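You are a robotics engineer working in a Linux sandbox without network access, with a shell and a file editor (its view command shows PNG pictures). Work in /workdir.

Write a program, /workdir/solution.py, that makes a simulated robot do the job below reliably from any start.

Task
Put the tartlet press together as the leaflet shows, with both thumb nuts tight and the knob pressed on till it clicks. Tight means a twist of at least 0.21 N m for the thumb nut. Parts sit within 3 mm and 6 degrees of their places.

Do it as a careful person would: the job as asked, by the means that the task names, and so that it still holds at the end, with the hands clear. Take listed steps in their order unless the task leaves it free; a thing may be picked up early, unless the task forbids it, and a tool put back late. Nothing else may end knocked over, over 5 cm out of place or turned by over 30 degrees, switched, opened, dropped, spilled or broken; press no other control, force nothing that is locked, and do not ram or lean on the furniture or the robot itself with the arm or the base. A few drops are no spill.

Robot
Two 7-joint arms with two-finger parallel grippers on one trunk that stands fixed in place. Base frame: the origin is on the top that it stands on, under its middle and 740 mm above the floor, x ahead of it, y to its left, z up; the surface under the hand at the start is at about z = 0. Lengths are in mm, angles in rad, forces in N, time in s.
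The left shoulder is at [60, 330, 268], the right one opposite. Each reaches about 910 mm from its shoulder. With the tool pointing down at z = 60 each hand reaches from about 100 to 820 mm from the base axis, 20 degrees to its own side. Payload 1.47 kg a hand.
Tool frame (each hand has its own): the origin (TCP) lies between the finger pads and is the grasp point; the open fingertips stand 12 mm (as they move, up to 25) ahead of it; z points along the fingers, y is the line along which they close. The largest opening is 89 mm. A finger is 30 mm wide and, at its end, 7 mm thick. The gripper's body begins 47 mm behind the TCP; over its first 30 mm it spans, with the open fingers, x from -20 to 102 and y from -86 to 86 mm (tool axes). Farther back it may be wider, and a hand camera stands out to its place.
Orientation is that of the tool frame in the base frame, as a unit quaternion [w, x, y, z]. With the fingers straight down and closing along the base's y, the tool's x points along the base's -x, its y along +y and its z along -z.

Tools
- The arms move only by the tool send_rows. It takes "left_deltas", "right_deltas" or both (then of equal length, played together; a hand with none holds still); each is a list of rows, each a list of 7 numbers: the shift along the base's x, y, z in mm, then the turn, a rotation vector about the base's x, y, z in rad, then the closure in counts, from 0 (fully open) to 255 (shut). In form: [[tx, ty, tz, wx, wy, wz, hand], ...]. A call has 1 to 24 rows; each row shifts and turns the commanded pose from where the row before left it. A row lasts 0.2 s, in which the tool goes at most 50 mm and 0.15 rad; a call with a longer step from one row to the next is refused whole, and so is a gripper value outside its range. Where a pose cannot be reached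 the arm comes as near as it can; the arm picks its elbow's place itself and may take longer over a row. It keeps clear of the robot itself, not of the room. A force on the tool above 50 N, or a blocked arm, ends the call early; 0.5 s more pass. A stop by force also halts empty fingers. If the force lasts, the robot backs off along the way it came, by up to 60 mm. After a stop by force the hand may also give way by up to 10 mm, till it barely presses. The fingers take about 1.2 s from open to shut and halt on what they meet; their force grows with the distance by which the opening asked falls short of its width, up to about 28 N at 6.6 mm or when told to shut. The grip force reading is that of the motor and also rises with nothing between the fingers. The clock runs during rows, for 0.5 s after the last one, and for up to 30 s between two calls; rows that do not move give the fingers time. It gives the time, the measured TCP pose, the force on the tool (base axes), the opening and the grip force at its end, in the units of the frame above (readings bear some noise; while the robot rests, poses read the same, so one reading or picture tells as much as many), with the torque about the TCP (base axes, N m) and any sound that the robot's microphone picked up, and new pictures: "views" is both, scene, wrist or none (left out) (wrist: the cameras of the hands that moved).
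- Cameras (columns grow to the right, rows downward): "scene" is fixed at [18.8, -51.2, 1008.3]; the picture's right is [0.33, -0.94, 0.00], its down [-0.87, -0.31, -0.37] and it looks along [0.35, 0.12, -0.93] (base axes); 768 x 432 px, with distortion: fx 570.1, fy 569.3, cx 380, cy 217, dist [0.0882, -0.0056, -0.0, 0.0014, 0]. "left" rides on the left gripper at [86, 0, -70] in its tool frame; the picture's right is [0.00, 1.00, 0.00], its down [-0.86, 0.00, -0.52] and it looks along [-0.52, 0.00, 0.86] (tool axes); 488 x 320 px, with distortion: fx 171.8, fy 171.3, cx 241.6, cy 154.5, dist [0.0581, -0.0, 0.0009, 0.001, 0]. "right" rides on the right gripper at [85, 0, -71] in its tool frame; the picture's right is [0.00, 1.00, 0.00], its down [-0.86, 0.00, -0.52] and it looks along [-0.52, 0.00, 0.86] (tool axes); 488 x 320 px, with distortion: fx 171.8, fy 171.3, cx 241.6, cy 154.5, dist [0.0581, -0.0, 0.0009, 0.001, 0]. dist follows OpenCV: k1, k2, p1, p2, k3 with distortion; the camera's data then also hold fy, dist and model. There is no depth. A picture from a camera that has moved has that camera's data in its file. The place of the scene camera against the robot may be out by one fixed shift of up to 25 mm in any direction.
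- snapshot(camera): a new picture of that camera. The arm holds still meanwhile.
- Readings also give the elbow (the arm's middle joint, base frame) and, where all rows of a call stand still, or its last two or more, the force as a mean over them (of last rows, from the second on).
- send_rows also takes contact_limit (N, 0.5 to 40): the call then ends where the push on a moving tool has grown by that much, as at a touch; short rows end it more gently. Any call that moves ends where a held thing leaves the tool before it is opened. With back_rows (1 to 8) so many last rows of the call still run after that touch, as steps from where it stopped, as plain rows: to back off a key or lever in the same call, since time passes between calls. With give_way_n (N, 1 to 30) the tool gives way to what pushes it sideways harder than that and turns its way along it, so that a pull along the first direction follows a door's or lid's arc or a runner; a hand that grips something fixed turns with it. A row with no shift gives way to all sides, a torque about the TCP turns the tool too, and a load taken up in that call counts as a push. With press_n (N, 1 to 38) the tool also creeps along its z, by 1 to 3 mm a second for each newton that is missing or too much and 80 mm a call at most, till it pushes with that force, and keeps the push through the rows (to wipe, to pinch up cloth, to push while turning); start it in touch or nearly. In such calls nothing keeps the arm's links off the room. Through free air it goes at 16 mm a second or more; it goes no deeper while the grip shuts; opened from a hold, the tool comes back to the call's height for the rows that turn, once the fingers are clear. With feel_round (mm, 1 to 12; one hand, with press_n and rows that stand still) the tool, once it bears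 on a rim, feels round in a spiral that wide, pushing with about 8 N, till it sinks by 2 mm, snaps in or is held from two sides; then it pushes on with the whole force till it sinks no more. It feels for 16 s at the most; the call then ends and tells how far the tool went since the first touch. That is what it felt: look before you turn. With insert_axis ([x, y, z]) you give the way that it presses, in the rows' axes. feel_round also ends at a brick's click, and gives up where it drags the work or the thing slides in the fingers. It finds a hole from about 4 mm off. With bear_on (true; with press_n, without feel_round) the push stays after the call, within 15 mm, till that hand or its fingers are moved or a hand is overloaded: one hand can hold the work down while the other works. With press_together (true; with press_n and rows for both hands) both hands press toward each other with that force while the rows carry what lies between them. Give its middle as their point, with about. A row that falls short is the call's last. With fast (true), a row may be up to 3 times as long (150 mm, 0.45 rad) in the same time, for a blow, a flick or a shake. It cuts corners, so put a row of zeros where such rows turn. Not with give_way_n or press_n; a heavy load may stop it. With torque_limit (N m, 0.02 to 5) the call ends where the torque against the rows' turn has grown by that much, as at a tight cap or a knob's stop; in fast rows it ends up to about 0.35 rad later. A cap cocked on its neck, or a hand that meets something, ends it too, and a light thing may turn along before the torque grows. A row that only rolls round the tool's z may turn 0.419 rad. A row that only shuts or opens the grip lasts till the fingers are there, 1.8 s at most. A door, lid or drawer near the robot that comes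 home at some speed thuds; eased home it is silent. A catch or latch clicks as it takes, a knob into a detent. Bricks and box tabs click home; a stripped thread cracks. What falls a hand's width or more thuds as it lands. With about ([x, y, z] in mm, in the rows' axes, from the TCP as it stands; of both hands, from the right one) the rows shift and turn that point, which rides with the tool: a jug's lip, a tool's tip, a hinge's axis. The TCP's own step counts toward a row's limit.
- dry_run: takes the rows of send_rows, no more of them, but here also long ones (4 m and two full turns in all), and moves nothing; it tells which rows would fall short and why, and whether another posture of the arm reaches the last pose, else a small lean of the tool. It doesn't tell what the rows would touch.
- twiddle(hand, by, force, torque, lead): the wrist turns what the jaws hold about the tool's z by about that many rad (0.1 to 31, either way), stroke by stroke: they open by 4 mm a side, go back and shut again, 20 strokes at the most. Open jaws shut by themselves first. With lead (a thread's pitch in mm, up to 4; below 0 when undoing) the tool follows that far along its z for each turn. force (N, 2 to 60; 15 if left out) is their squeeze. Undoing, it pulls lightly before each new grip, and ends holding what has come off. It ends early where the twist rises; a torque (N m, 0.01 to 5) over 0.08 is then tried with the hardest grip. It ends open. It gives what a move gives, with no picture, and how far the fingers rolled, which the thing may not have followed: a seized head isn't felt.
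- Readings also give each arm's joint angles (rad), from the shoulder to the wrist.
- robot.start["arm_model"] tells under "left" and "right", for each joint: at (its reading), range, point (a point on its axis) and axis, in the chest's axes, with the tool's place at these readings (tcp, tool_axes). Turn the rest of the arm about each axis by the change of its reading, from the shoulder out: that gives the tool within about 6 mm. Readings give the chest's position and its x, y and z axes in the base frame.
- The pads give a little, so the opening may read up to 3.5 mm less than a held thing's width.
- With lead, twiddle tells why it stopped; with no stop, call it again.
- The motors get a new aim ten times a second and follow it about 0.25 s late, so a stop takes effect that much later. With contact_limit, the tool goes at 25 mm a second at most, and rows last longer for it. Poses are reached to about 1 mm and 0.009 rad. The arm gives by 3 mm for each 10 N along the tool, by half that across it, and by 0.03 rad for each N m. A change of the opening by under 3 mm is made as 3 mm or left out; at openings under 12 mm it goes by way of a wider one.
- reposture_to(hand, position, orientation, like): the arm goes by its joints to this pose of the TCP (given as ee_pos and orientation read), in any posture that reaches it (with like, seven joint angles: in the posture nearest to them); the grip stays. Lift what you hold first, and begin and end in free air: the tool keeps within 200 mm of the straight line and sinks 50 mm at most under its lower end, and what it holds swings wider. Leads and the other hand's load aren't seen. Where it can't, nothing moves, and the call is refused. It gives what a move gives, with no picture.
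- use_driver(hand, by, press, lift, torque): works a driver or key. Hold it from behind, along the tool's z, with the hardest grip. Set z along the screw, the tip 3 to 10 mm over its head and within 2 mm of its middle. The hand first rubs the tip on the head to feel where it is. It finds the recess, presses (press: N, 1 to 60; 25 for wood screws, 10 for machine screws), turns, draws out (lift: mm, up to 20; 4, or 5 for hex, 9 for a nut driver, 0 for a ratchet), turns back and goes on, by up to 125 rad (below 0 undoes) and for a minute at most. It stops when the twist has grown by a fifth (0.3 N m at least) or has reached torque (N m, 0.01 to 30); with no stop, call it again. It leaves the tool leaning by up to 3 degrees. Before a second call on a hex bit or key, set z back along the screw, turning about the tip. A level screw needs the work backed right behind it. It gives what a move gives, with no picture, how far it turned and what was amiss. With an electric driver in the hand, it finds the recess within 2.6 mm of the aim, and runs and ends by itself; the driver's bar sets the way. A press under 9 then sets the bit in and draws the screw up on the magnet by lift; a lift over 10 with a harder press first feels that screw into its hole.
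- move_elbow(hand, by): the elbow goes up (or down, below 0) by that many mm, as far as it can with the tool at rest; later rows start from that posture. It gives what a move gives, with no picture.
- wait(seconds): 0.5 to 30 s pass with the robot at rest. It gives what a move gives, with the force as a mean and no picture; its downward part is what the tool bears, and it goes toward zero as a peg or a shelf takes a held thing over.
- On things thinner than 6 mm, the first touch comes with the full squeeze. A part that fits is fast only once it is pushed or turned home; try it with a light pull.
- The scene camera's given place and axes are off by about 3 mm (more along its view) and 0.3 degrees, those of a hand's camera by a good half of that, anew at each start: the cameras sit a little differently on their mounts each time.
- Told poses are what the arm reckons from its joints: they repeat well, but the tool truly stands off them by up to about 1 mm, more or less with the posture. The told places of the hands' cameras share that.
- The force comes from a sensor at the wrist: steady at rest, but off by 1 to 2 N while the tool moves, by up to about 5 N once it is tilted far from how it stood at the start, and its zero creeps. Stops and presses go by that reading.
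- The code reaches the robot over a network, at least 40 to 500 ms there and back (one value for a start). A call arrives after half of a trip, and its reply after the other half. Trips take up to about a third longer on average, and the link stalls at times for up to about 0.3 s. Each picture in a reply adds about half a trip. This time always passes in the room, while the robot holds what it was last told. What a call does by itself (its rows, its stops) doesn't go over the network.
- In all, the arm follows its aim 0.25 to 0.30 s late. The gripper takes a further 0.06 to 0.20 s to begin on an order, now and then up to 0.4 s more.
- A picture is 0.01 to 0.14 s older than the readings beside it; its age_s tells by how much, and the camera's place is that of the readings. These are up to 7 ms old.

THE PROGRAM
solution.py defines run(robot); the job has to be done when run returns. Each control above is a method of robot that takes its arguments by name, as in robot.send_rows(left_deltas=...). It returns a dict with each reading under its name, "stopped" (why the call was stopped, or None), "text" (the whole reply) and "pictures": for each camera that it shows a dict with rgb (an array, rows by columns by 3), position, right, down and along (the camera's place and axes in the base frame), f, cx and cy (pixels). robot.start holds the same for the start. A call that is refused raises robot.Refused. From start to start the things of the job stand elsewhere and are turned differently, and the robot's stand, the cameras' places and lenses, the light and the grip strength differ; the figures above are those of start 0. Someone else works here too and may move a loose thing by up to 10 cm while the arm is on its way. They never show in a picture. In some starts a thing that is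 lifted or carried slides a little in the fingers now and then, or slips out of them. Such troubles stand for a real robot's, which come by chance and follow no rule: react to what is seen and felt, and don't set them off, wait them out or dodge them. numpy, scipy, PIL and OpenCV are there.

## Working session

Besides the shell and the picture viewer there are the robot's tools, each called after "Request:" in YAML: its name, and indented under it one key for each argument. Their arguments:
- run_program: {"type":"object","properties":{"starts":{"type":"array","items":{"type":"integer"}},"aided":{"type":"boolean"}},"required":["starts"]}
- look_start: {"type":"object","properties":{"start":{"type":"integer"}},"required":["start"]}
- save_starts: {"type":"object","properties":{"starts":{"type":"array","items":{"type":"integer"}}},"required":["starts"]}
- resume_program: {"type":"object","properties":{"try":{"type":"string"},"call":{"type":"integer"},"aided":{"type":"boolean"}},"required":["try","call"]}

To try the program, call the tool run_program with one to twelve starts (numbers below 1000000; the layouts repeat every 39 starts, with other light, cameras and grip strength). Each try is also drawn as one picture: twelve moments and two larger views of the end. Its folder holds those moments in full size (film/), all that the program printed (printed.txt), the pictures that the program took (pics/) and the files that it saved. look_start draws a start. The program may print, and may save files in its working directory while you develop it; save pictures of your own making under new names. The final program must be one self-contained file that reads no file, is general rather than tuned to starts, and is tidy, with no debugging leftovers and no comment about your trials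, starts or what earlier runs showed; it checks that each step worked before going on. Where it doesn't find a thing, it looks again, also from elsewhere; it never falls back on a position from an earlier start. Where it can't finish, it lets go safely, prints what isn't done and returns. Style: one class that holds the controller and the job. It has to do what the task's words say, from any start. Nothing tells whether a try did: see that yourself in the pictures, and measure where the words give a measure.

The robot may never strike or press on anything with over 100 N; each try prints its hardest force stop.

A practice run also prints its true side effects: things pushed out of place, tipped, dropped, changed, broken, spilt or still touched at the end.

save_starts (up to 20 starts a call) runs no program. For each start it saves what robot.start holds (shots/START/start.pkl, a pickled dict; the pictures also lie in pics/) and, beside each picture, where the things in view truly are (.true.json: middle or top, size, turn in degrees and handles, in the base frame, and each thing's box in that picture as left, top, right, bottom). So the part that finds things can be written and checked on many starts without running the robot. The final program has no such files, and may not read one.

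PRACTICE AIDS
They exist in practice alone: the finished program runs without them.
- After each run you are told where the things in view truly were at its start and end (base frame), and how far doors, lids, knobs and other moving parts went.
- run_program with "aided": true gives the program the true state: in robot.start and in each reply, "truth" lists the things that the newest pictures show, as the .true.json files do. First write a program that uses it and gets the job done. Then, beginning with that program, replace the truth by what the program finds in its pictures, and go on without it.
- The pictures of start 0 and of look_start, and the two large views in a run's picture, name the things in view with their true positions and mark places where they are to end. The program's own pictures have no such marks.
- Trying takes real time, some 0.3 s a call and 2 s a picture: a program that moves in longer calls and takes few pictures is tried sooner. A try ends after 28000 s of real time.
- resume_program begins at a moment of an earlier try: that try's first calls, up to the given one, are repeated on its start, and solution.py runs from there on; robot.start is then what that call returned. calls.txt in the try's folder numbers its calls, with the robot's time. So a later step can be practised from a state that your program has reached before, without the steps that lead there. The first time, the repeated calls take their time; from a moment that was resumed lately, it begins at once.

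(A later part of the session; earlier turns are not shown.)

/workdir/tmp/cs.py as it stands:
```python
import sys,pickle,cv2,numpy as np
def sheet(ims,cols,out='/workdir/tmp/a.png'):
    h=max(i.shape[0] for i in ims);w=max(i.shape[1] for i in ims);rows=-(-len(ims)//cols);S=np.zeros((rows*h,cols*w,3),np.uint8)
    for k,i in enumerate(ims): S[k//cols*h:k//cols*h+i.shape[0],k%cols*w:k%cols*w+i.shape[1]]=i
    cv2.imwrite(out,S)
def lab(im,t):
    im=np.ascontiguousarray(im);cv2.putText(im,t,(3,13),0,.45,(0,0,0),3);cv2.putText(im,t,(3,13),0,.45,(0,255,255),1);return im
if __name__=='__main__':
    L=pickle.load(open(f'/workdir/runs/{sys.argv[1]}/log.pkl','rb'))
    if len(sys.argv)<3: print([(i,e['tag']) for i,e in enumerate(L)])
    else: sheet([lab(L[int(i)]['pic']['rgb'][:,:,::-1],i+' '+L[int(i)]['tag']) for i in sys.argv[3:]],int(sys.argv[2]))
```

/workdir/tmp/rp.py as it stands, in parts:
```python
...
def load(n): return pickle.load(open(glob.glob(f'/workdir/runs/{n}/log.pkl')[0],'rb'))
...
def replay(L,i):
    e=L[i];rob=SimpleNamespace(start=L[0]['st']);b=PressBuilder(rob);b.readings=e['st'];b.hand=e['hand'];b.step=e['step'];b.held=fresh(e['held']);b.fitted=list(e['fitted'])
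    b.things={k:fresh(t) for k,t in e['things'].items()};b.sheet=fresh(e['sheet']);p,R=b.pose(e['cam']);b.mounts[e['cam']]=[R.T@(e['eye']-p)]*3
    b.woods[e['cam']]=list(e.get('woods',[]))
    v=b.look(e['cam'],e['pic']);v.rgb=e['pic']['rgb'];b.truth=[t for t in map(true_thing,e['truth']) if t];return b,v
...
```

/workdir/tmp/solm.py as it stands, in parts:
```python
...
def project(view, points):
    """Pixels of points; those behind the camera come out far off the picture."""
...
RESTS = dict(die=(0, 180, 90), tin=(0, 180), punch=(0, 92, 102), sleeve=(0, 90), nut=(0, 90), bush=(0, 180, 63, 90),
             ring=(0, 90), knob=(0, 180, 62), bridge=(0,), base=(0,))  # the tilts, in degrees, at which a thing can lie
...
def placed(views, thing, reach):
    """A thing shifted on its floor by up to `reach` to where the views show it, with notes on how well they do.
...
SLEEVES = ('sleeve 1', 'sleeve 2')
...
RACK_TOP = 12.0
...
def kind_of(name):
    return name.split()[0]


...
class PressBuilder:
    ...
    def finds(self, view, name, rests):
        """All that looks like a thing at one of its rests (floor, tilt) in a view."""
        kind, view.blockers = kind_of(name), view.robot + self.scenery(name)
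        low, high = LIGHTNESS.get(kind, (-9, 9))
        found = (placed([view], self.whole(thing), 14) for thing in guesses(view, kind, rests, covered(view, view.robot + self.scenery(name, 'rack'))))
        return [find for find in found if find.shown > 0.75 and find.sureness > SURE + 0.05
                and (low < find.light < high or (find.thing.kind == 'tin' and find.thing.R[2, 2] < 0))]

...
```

View /workdir/tmp/a.png

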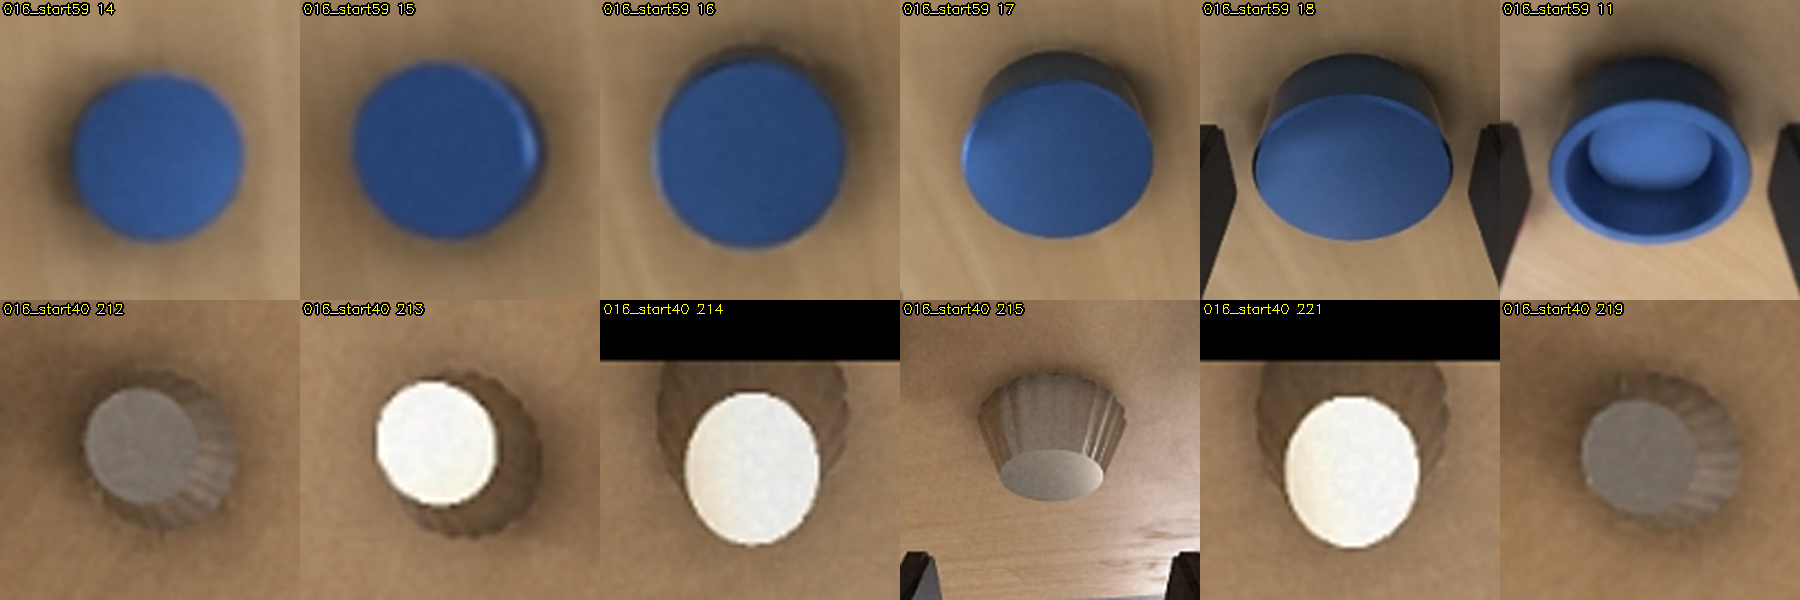

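```bash
cd /workdir && cat > tmp/e10.py <<'EOF'
from rp import *
tl=lambda t:round(np.degrees(np.arccos(np.clip(t.R[2,2],-1,1))))
def go(n,I):
    L=load(n);V=[];F=[]
    for i in I:
        b,v=replay(L,i);name=b.step;rests=[(f,t) for t in RESTS[kind_of(name)] for f in {0,RACK_TOP*(name in SLEEVES)}];f=b.finds(v,name,rests);V.append(v);F+=f
        print(n,i,name,[(tl(x.thing),round(float(x.sureness),2),round(x.evidence)) for x in f],[(t.centre.round(),t.tilt) for t in b.truth if t.kind==kind_of(name)])
    print('   both:',sorted({(round(x.evidence),tl(x.thing),round(float(x.sureness),2)) for x in(placed(V[-2:],x.thing,14) for x in F)})[::-1])
if __name__=='__main__':
    for n,I in eval(sys.argv[1]): go(n,I)
EOF
python tmp/e10.py "[('016_start59',(13,14,15)),('016_start59',(16,17))]"; python - <<'EOF'
import sys;sys.path[:0]=['/workdir/tmp']
from rp import *
L=load('016_start49');ims=[]
for i,e in enumerate(L):
    if e['step']=='knob' and e['tag']=='search' and len(ims)<8:
        t=[t for t in map(true_thing,e['truth']) if t and t.kind=='knob']
        if t:
            b,v=replay(L,i);q=project(v,t[0].centre);print(i,t[0].centre,t[0].tilt,'dist',round(norm(t[0].centre-v.eye)),q.round(),len(b.finds(v,'knob',[(0,0),(0,62),(0,180)])));ims.append(lab(v.rgb[:,:,::-1],str(i)))
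sheet(ims,4)
EOF
```

```text
016_start59 13 die [(0, 0.6, 62), (180, 0.67, 48)] [(array([ 456., -215.,   12.]), 180)]
016_start59 14 die [(0, 0.57, 65), (180, 0.7, 62)] [(array([ 456., -215.,   12.]), 180)]
016_start59 15 die [(0, 0.56, 68), (180, 0.69, 65)] [(array([ 456., -215.,   12.]), 180)]
   both: [(131, 0, 0.55), (130, 0, 0.55), (125, 180, 0.68), (124, 180, 0.68)]
016_start59 16 die [(0, 0.53, 61), (180, 0.68, 63)] [(array([ 456., -215.,   12.]), 180)]
016_start59 17 die [(0, 0.44, 69), (180, 0.6, 94)] [(array([ 456., -215.,   12.]), 180)]
   both: [(157, 180, 0.63), (131, 0, 0.48), (130, 0, 0.48)]
137 [ 780. -486.   19.] 145 dist 521 [415.  51.] 0
138 [ 780. -486.   19.] 145 dist 565 [ 58. -28.] 0
139 [ 780. -486.   19.] 145 dist 624 [493. -29.] 0
140 [ 780. -486.   19.] 145 dist 467 [304. -10.] 0
141 [ 780. -486.   19.] 145 dist 639 [ -6. -72.] 0
142 [ 780. -486.   19.] 145 dist 583 [459.  -7.] 0
143 [ 780. -486.   19.] 145 dist 764 [ 615. -147.] 0
144 [ 780. -486.   19.] 145 dist 508 [113. -10.] 0
```

View /workdir/tmp/a.png

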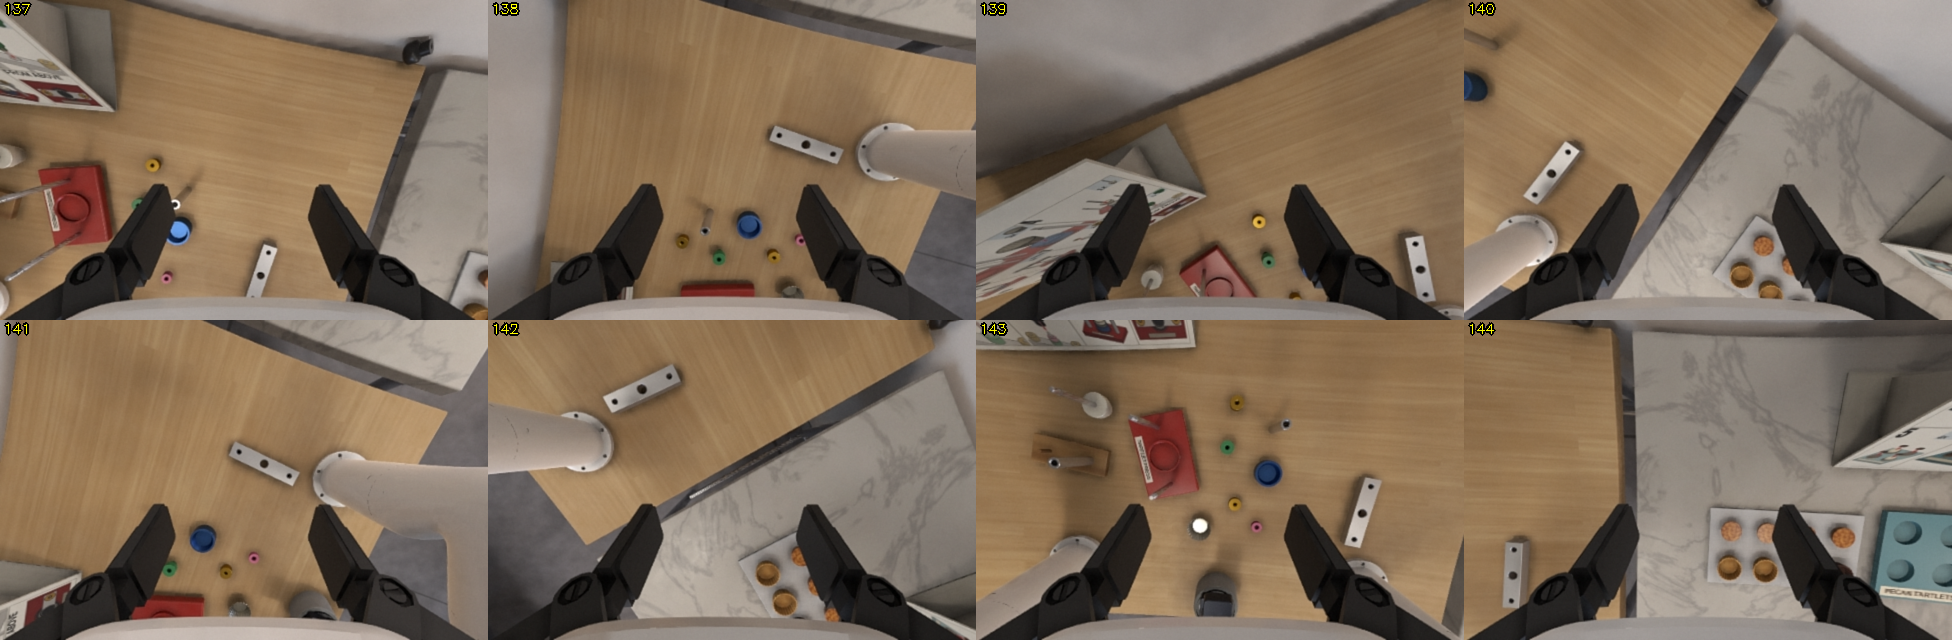

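```bash
cd /workdir && wc -l dev/*.py && cat dev/build.sh && cat dev/head.py dev/kin.py dev/geo.py
```

```text
    22 dev/camlib.py
   134 dev/find.py
   185 dev/geo.py
    11 dev/head.py
   749 dev/job.py
   514 dev/job0.py
   105 dev/kin.py
    32 dev/kin0.py
    65 dev/mock.py
    26 dev/ov.py
    93 dev/plan.py
   130 dev/see.py
    85 dev/stub.py
   110 dev/stub0.py
     7 dev/truth.py
    32 dev/x_drop.py
    32 dev/xbase.py
  2332 total
cd /workdir; cat dev/head.py dev/kin.py dev/geo.py dev/plan.py dev/see.py dev/find.py dev/job.py dev/truth.py dev/stub.py $1 > solution.py; cp solution.py tmp/solm.py; python -c "import solution"
"""Puts the tartlet press together, with the hand cameras for eyes and the wrist force for touch."""
from types import SimpleNamespace

import cv2
import numpy as np
from numpy.linalg import norm
from scipy import ndimage
from scipy.optimize import least_squares
from scipy.spatial.distance import cdist
from scipy.spatial.transform import Rotation

SIDE = {'left': -1.0, 'right': 1.0}
SHOULDER = {'left': np.array([60.0, 330.0, 268.0]), 'right': np.array([60.0, -330.0, 268.0])}
LINK_STEP = np.array([(0, 0, 0), (0, 0, 0), (0, 0, 0), (52.5, 0, 293), (-77.5, 0, 342.5), (0, 0, 0), (-76, 0, 97)])
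TOOL_LENGTH = 149.8
JOINT_LOW = np.array([-3.054, -2.024, -3.054, 0.4, -3.054, -1.658, -3.054])  # the elbow is straight at 0.4
JOINT_HIGH = np.array([3.054, 2.059, 3.054, 3.159, 3.054, 3.106, 3.054])
JOINT_SWEEP = np.array([600, 600, 400, 450, 250, 300, 100])  # about how many mm a radian of each joint moves the hand
HALF_TURN = np.diag([-1.0, -1.0, 1.0])


def rot_z(a):
    c, s, o = np.cos(a), np.sin(a), np.zeros_like(a, float)
    return np.stack([c, -s, o, s, c, o, o, o, o + 1], -1).reshape(np.shape(a) + (3, 3))


def rot_y(a):
    c, s, o = np.cos(a), np.sin(a), np.zeros_like(a, float)
    return np.stack([c, o, s, o, o + 1, o, -s, o, c], -1).reshape(np.shape(a) + (3, 3))


def rot_x(a):
    return Rotation.from_rotvec((a, 0, 0)).as_matrix()


def transposed(R):
    return np.swapaxes(R, -1, -2)


def apply(R, v):
    return (R @ np.asarray(v, float)[..., None])[..., 0]


def heading(v):
    return np.arctan2(v[1], v[0])


def wrap(a, period=2 * np.pi):
    return (a + period / 2) % period - period / 2


def pointing_down(yaw, lean=0.0):
    """Tool axes with the fingers down and the camera on the side `yaw`; `lean` tips the fingers toward it."""
    return rot_z(yaw) @ np.diag([1.0, -1.0, -1.0]) @ rot_y(lean)


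def link_frames(hand, q):
    """Origins and axes of the seven links and of the tool, for joint angles of shape (..., 7)."""
    q = np.asarray(q, float)
    origin = np.broadcast_to(SHOULDER[hand], q.shape[:-1] + (3,))
    axes, frames = np.eye(3), []
    for i in range(7):
        origin = origin + apply(axes, LINK_STEP[i])
        axes = axes @ (rot_y(q[..., i]) if i % 2 else rot_z(SIDE[hand] * q[..., i]))
        frames.append((origin, axes))
    return frames + [(origin + TOOL_LENGTH * axes[..., 2], axes @ HALF_TURN)]


def postures(hand, p, R, last):
    """All joint angles that put the tool at (p, R) with the last joint at `last`, and the index of their pose."""
    side = SIDE[hand]
    R6 = R @ HALF_TURN @ rot_z(-side * last)
    d = p - apply(R6, LINK_STEP[6] + [0, 0, TOOL_LENGTH]) - SHOULDER[hand]
    upper, fore = LINK_STEP[3], LINK_STEP[4]
    with np.errstate(invalid='ignore'):
        bend = np.arccos(((d * d).sum(-1) - upper @ upper - fore @ fore) / (2 * norm(upper) * norm(fore)))
        q4 = bend + np.arctan2(upper[0], upper[2]) - np.arctan2(fore[0], fore[2])
        d4, d6 = apply(rot_y(-q4), upper) + fore, apply(transposed(R6), d)
        spread = np.arccos(d4[:, 2] / np.hypot(d6[:, 0], d6[:, 2]))
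    found = []
    for sign in (1, -1):
        q6 = wrap(sign * spread - np.arctan2(d6[:, 0], d6[:, 2]))
        d5 = apply(rot_y(q6), d6)
        q5 = np.arctan2(d4[:, 1], d4[:, 0]) - np.arctan2(d5[:, 1], d5[:, 0])
        R3 = R6 @ rot_y(-q6) @ rot_z(-q5) @ rot_y(-q4)
        q1, q3 = np.arctan2(R3[:, 1, 2], R3[:, 0, 2]), np.arctan2(R3[:, 2, 1], -R3[:, 2, 0])
        q2 = np.arccos(np.clip(R3[:, 2, 2], -1, 1))
        for flip in (0, 1):
            found.append(np.stack([wrap(side * q1 + flip * np.pi), q2 * (1 - 2 * flip), wrap(side * q3 + flip * np.pi),
                                   q4, wrap(side * q5), q6, last], -1))
    q, index = np.concatenate(found), np.tile(np.arange(len(last)), 4)
    inside = joint_room(q) > 0
    return q[inside], index[inside]


def joint_room(q):
    return np.minimum(q - JOINT_LOW, JOINT_HIGH - q).min(-1)


def follow(hand, q, p, R, steps=6):
    """The joint angles on a straight tool path to (p, R), moved as little as can be, as the arm does it."""
    p0, R0 = link_frames(hand, q)[7]
    turn = Rotation.from_matrix(R @ transposed(R0)).as_rotvec()
    path = []
    for k in np.linspace(0, 1, steps + 1)[1:]:
        aim_p, aim_R = p0 + k * (p - p0), Rotation.from_rotvec(k * turn).as_matrix() @ R0
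        for _ in range(2):
            frames = link_frames(hand, q)
            tool_p, tool_R = frames[7]
            axis = np.stack([f[1][..., 1] if i % 2 else SIDE[hand] * f[1][..., 2] for i, f in enumerate(frames[:7])], -2)
            arm = tool_p[..., None, :] - np.stack([f[0] for f in frames[:7]], -2)
            J = np.concatenate([np.cross(axis, arm) / 300, axis], -1)
            miss = np.concatenate([(aim_p - tool_p) / 300, Rotation.from_matrix(aim_R @ transposed(tool_R)).as_rotvec()], -1)
            q = q + apply(J, np.linalg.solve(transposed(J) @ J + 1e-4 * np.eye(6), miss[..., None])[..., 0])
        path.append(q)
    return np.stack(path, -2)


# Shapes of the robot and of the things (mm)

UP = np.array([0.0, 0.0, 1.0])
OTHER = {'left': 'right', 'right': 'left'}
ARM_BALLS = np.array([  # link, x, y, z, radius, for the right arm
    (0, 0, 0, 0, 50), (0, 0, 45, 0, 50), (1, 0, 85, 0, 50), (1, 0, 85, 55, 48), (1, 0, 60, 105, 48), (1, 0, 0, 120, 48),
    (1, 0, 0, 175, 48), (2, 0, 0, 230, 48), (2, 20, 0, 275, 48), (2, 52, -10, 293, 46), (3, 0, -55, 0, 46),
    (3, 0, -92, 0, 42), (3, -38, -92, 35, 42), (3, -70, -85, 70, 42), (3, -77, -40, 75, 44), (3, -77, 0, 85, 44),
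    (3, -77, 0, 135, 44), (4, 0, 0, -155, 44), (4, 0, -30, -115, 36), (4, 0, -60, -85, 28), (4, 0, -65, -45, 28),
    (4, 0, -50, 0, 38), (5, 0, 0, 0, 40), (5, -40, 0, 0, 44), (5, -76, 0, -10, 40), (5, -76, 0, 35, 39),
    (5, -76, 0, 75, 39)])
PALM_BALLS = np.array([  # x, y, z, radius in the tool frame
    (0, 0, -67, 25), (0, 30, -67, 25), (0, -30, -67, 25), (0, 14, -100, 39), (0, -14, -100, 39), (0, 0, -135, 42),
    (-38, 0, -98, 27), (93, 0, -80, 25), (72, 0, -98, 15), (52, 0, -110, 15)])
FINGER_BALLS = np.array([  # the same from the inner edge of a fingertip
    (-10, 4, -5, 5.5), (0, 4, -5, 5.5), (10, 4, -5, 5.5), (-9, 6, -17, 7), (9, 6, -17, 7), (-8, 6, -30, 8),
    (8, 6, -30, 8), (0, 10, -46, 17), (0, 26, -58, 13), (0, 35, -72, 14)])
POST_X, POST_TOP, PLATE_TOP = 62.0, 133.0, 21.0
SHEET_WIDTH, SHEET_LENGTH, SHEET_LEAN = 420.0, 306.0, np.radians(30)
YAWS = np.arange(24) * np.pi / 12
CORNERS = np.indices((2, 2, 2)).reshape(3, -1).T * 2 - 1
CIRCLE = np.c_[np.cos(np.arange(32) * np.pi / 16), np.sin(np.arange(32) * np.pi / 16)]


def turned(*outline, x=0.0):
    """A round piece; its outline, in (radius, z) pairs, runs up the outside and down the inside."""
    return SimpleNamespace(at=np.array([x, 0.0]), plan=CIRCLE, outline=np.array(outline, float))


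def tube(inner, outer, height):
    return turned((inner, 0), (outer, 0), (outer, height), (inner, height), (inner, 0))


def block(a, b, low, high, at=(0, 0)):
    """A square piece with the half length a and the half width b."""
    return SimpleNamespace(at=np.array(at, float), plan=np.array([(a, b), (-a, b), (-a, -b), (a, -b)]),
                           outline=np.array([(0, low), (1, low), (1, high), (0, high)], float))


SHAPES = dict(
    base=[block(89.5, 57.3, 0, 18), turned((31, PLATE_TOP), (31, 27), (30, 27), (30, PLATE_TOP)),
          *(turned((5, PLATE_TOP), (5, 114), (4, 115), (4, 131), (3, POST_TOP), (0, POST_TOP), x=x) for x in (-POST_X, POST_X))],
    rack=[block(75, 30, 0, 12)],
    die=[turned((0, 0), (29, 0), (29, 24), (24, 24), (17, 12), (0, 12))],
    tin=[turned((0, 0), (17, 0), (26.6, 22), (16, 1), (0, 1))],
    punch=[turned((0, 0), (15.3, 0), (24.3, 19), (24.3, 28), (0, 28)), turned((5, 28), (5, 104), (4, 105), (4, 115), (3, 116.5), (0, 116.5))],
    sleeve=[tube(6, 9.7, 80)],
    bridge=[block(79, 17, 0, 16), *(turned((r + 1, 16), (r, 16), (r, 0), (r + 1, 0), x=x)
                                    for x, r in ((-POST_X, 5.8), (0, 9.5), (POST_X, 5.8)))],
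    nut=[tube(5, 14.2, 14)],
    bush=[turned((5.8, 0), (9, 0), (9, 12), (15, 12), (15, 24), (5.8, 24), (5.8, 0))],
    ring=[tube(5.5, 12, 10.5)],
    knob=[turned((5, 0), (11, 0), (11, 9), (17, 13.5), (20.4, 18), (21.3, 22), (20.4, 26), (17, 30.3), (10.6, 34), (0, 35.5))],
    sheet=[block(SHEET_WIDTH / 2, 0.5, 0, SHEET_LENGTH)],
    fingers=[block(15, 3.5, -21, 10.4, (0.4, y)) for y in (-47.9, 47.9)])


def solid(centre, half, axes=np.eye(3), rounded=0, pad=0.0, below=False):
    """A box or, with two or three of its axes rounded, a cylinder or a ball.

    The arms keep `pad` away from it; one that lies `below` the shoulders counts only from the elbow on."""
    return SimpleNamespace(centre=np.asarray(centre, float), half=np.asarray(half, float), axes=axes, rounded=rounded,
                           pad=pad, below=below)


def pillar(x, y, radius, low, high, pad=0.0, below=False):
    return solid((x, y, (low + high) / 2), (radius, radius, (high - low) / 2), rounded=2, pad=pad, below=below)


BODY_MARGIN = 25.0  # the arms' controller keeps this far from the robot's own body
TRUNK = [pillar(0, 0, 50, 0, 45, 6), pillar(0, 0, 40, 45, 97), solid((0, 0, 106), (72, 27, 9)), solid((-80, 0, 113), (37, 37, 17)),
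         solid((-78, 0, 415), (20, 20, 310), rot_y(-0.254), 2, 10), pillar(-135, 0, 100, 690, 910, BODY_MARGIN)]
TRUNK += [pillar(x, y, 64, 0, 14, BODY_MARGIN) for x, y, _ in SHOULDER.values()]
TRUNK += [solid((x - 62, y, 40), (28, 35, 30), pad=BODY_MARGIN) for x, y, _ in SHOULDER.values()]
TRUNK += [pillar(x, y, 50, 0, z, BODY_MARGIN, below=True) for x, y, z in SHOULDER.values()]


def solids_of(thing, slim=False):
    """Boxes and cylinders that hold a thing or, if slim, lie just within it."""
    found = []
    for piece in thing.pieces:
        for a, b in zip(piece.outline, piece.outline[1:]):
            cuts = np.linspace(a, b, 2 + int(abs(b[0] - a[0]) / 3) * slim) if b[1] > a[1] else []
            for (r0, z0), (r1, z1) in zip(cuts, cuts[1:]):
                half = np.r_[(min if slim else max)(r0, r1) * piece.plan.max(0), (z1 - z0) / 2] - 0.4 * slim
                found.append(solid(thing.p + thing.R @ (*piece.at, (z0 + z1) / 2), half, thing.R, 2 * (piece.plan is CIRCLE)))
    return found


def balls_of(thing):
    """Balls that cover a thing."""
    balls = []
    for s in solids_of(thing):
        long = 2 if s.rounded else 0
        girth = s.half[0] if s.rounded else norm(s.half[1:])
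        count = int(np.ceil(s.half[long] / max(girth, 8) * 1.5))
        step = s.half[long] / count
        balls += [(*(s.centre + s.axes[:, long] * (2 * k + 1 - count) * step), np.hypot(girth, step)) for k in range(count)]
    return np.array(balls)


def fingertip(opening):
    """How far the fingertips stand ahead of the TCP."""
    return np.interp(opening, (0, 18.8, 32.8, 46.8, 60.8, 74.8, 88.8), (24.4, 25.1, 24.7, 23.3, 20.7, 17.0, 12.1))


def hand_balls(opening):
    finger = FINGER_BALLS + (0, opening / 2, fingertip(opening), 0)
    return np.vstack([PALM_BALLS, finger, finger * (1, -1, 1, 1)])


def arm_balls(hand, q, tool_balls):
    """Centres (..., n, 3), radii and link numbers of the balls of an arm and of those that ride on its tool."""
    frames = link_frames(hand, q)
    links = np.r_[ARM_BALLS[:, 0], np.full(len(tool_balls), 7)]
    balls = np.vstack([ARM_BALLS[:, 1:] * (1, SIDE[hand], 1, 1), tool_balls])
    centres = [frames[k][0][..., None, :] + balls[links == k, :3] @ transposed(frames[k][1]) for k in np.unique(links)]
    return np.concatenate(centres, -2), balls[:, 3], links


def gaps(solids, centres, radii, far=80.0):
    """The gap between each ball and the solid nearest to it, up to `far`."""
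    points, radii = centres.reshape(-1, 3), np.broadcast_to(radii, centres.shape[:-1]).ravel()
    gap, lengths = np.full(len(points), far), (points * points).sum(-1)
    for s in solids:
        near = np.flatnonzero(lengths - 2 * points @ s.centre + s.centre @ s.centre < (norm(s.half) + s.pad + far + 50) ** 2)
        q = np.abs((points[near] - s.centre) @ s.axes)
        q[:, :s.rounded] = norm(q[:, :s.rounded], axis=1, keepdims=True)
        q = (q - s.half)[:, max(s.rounded - 1, 0):]
        distance = norm(np.maximum(q, 0), axis=1) + np.minimum(q.max(1), 0)
        gap[near] = np.minimum(gap[near], distance - s.pad - radii[near])
    return gap.reshape(centres.shape[:-1])


def arm_clearance(hand, q, tool_balls, solids):
    """The least gap between an arm and the solids, the table or itself; links are given more room than the hand."""
    centres, radii, links = arm_balls(hand, q, tool_balls)
    gap, outer = gaps([s for s in solids if not s.below], centres, radii), links >= 3
    gap[..., outer] = np.minimum(gap[..., outer], gaps([s for s in solids if s.below], centres[..., outer, :], radii[outer]))
    gap = np.minimum(gap, np.where(radii > 20, centres[..., 2] - radii, np.inf)) - np.where(links < 7, 10, 0)
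    a, b = np.nonzero((links[:, None] + 3 <= links) & (radii > 12))
    own = norm(centres[..., a, :] - centres[..., b, :], axis=-1) - radii[a] - radii[b] - BODY_MARGIN * (links[a] == 0)
    return np.minimum(gap.min(-1), 2 * own.min(-1))


def leaflet_behind(sheet):
    """The leaflet as a slab behind its sheet."""
    half = np.array([SHEET_WIDTH / 2, 80, SHEET_LENGTH / 2])
    return solid(sheet.p + sheet.R @ (half * (0, 1, 1)), half, sheet.R, pad=8)


def thing_at(kind, p, R=np.eye(3), pieces=None):
    return SimpleNamespace(kind=kind, p=np.array(p, float), R=np.array(R, float), pieces=pieces or SHAPES.get(kind), seen_from=np.inf)


def joined(base, parts):
    """A base and the parts that stand upright on it, as one thing."""
    places = [(part, base.R.T @ (part.p - base.p)) for part in parts]
    return thing_at(base.kind, base.p, base.R, base.pieces + [
        SimpleNamespace(at=piece.at + p[:2], plan=piece.plan, outline=piece.outline + (0, p[2])) for part, p in places for piece in part.pieces])


def middle_of(thing):
    """The middle of a thing's first piece."""
    return thing.p + thing.R[:, 2] * thing.pieces[0].outline[:, 1].max() / 2


def is_upright(thing):
    return thing.R[2, 2] > 0.97


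def is_spun(thing):
    """Whether a thing looks the same however it is turned about the vertical."""
    return thing.pieces[0].plan is CIRCLE and abs(thing.R[2, 2]) > 0.97


def floor_of(thing):
    """The height of the lowest point of a round or level thing."""
    return thing.p[2] + min((piece.outline @ (-norm(thing.R[2, :2]), thing.R[2, 2])).min() for piece in thing.pieces)


def resting(thing, floor):
    return thing_at(thing.kind, thing.p + UP * (floor - floor_of(thing)), thing.R)
```

```bash
cd /workdir && cat dev/plan.py
```

```text
# Planning

def clearances(p, R, opening, solids, rise):
    """The least gap between the solids and a hand that goes straight up from each of the poses (p, R)."""
    balls, line = hand_balls(opening), p[:, None] + np.linspace(0, rise, 12)[:, None] * UP
    return gaps(solids, line[:, :, None] + (balls[:, :3] @ transposed(R))[:, None], balls[:, 3]).min((1, 2))


def approaches(hand, p, R, opening, solids, least, most):
    """Postures from which the hand can go straight down to one of the poses (p, R), over `least` to `most` mm."""
    balls = hand_balls(opening)
    rises = np.r_[np.linspace(0, least, int(least // 45) + 2), np.arange(least + 40, most + 20, 40)]
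    needed = int(least // 45) + 2
    room = clearances(p, R, opening, solids, least)
    pose = np.repeat(np.flatnonzero(room > 0.5), 24)
    q, index = postures(hand, p[pose], R[pose], np.resize(np.linspace(-2.76, 2.76, 24), len(pose)))
    pose = pose[index]
    gap = arm_clearance(hand, q, PALM_BALLS, solids)
    keep = (gap > 0) & (joint_room(q) > 0.12)
    q, pose, gap = q[keep], pose[keep], gap[keep]
    top, rise, slack, going = q.copy(), np.zeros(len(q)), joint_room(q), np.arange(len(q))
    for k, height in enumerate(rises[1:], 1):
        if not len(going):
            break
        aim = p[pose[going]] + height * UP
        step = follow(hand, top[going], aim, R[pose[going]], 1)[:, 0]
        free = arm_clearance(hand, step, PALM_BALLS if k < needed else balls, solids)
        good = ((free > (0 if k < needed else np.minimum(gap[going], 15))) & (joint_room(step) > 0.12)
                & (np.abs(step - top[going]).max(-1) < 0.45) & (norm(link_frames(hand, step)[7][0] - aim, axis=-1) < 1.5))
        going = going[good]
        top[going], rise[going] = step[good], height
        gap[going], slack[going] = np.minimum(gap[going], free[good]), np.minimum(slack[going], joint_room(step[good]))
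    elbow = link_frames(hand, q)[3][0][:, 2]
    cost = 8 / (room[pose] + 2) + 25 / (gap + 6) + 0.25 / slack + (most - rise) / 150 - elbow / 250 + 0.3 / q[:, 3]
    cost += 0.1 * np.abs(q[:, [2, 4]]).sum(1) + (q[:, 5] < 0.2)
    return [SimpleNamespace(hand=hand, p=p[pose[i]], R=R[pose[i]], q=q[i], top=top[i], rise=rise[i], cost=cost[i])
            for i in np.flatnonzero(rise >= least)]


def free_turn(hand, q, pivot, opening, solids, way):
    """How far each posture can swing its hand about an upright axis through `pivot`; `way` is -1 for clockwise."""
    q, angle, going = q.copy(), np.zeros(len(q)), np.arange(len(q))
    (p, R), balls = link_frames(hand, q)[7], hand_balls(opening) - (0, 0, 4, 0)
    for turn in np.arange(0.2, 5.7, 0.2):
        if len(going):
            swing = rot_z(way * turn)
            q[going] = follow(hand, q[going], pivot + (p[going] - pivot) @ swing.T, swing @ R[going], 1)[:, 0]
            going = going[(arm_clearance(hand, q[going], balls, solids) > 3) & (joint_room(q[going]) > 0.25)]
            angle[going] = turn
    return angle


def route(hand, start, goal, balls, solids, random):
    """Postures that lead from start to goal by straight joint moves, or None. Grows a tree from each end."""
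    ends = np.array([start, goal])
    allowed = np.minimum(arm_clearance(hand, ends, balls, solids), 20) - 2

    def advance(a, b):
        """The farthest posture on the way from a to b that can be got to, and whether it is b."""
        q = np.linspace(a, b, int(norm((b - a) * JOINT_SWEEP) / 16) + 3)[1:]
        need = np.minimum((allowed + 25 * norm(q[:, None] - ends, axis=-1)).min(-1), 20)
        blocked = np.flatnonzero(arm_clearance(hand, q, balls, solids) < need)
        return (b, True) if not len(blocked) else (q[blocked[0] - 3] if blocked[0] > 2 else None, False)

    def grow(tree, aim):
        path = min(tree, key=lambda path: norm((path[-1] - aim) * JOINT_SWEEP))
        q, there = advance(path[-1], aim)
        if q is None:
            return None, False
        tree.append(path + [q])
        return tree[-1], there

    if advance(start, goal)[1]:
        return [goal]
    trees = [[start]], [[goal]]
    for k in range(700):
        aim = start + random.uniform() * (goal - start) + random.normal(0, min(0.25 + k / 100, 1.3), 7)
        first = grow(trees[k % 2], np.clip(aim, JOINT_LOW + 0.15, JOINT_HIGH - 0.15))[0]
        second, met = grow(trees[1 - k % 2], first[-1]) if first else (None, False)
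        if met:
            path = (first + second[-2::-1])[::1 - 2 * (k % 2)]
            break
    else:
        return None
    for _ in range(4):
        dense, path = [path[0]] + [q for a, b in zip(path, path[1:]) for q in np.linspace(a, b, 5)[1:]], [path[-1]]
        while len(dense) > 1:
            keep = next((i for i, q in enumerate(dense[:-2]) if advance(path[-1], q)[1]), len(dense) - 2)
            path.append(dense[keep])
            dense = dense[:keep + 1]
    return path[1:]
```

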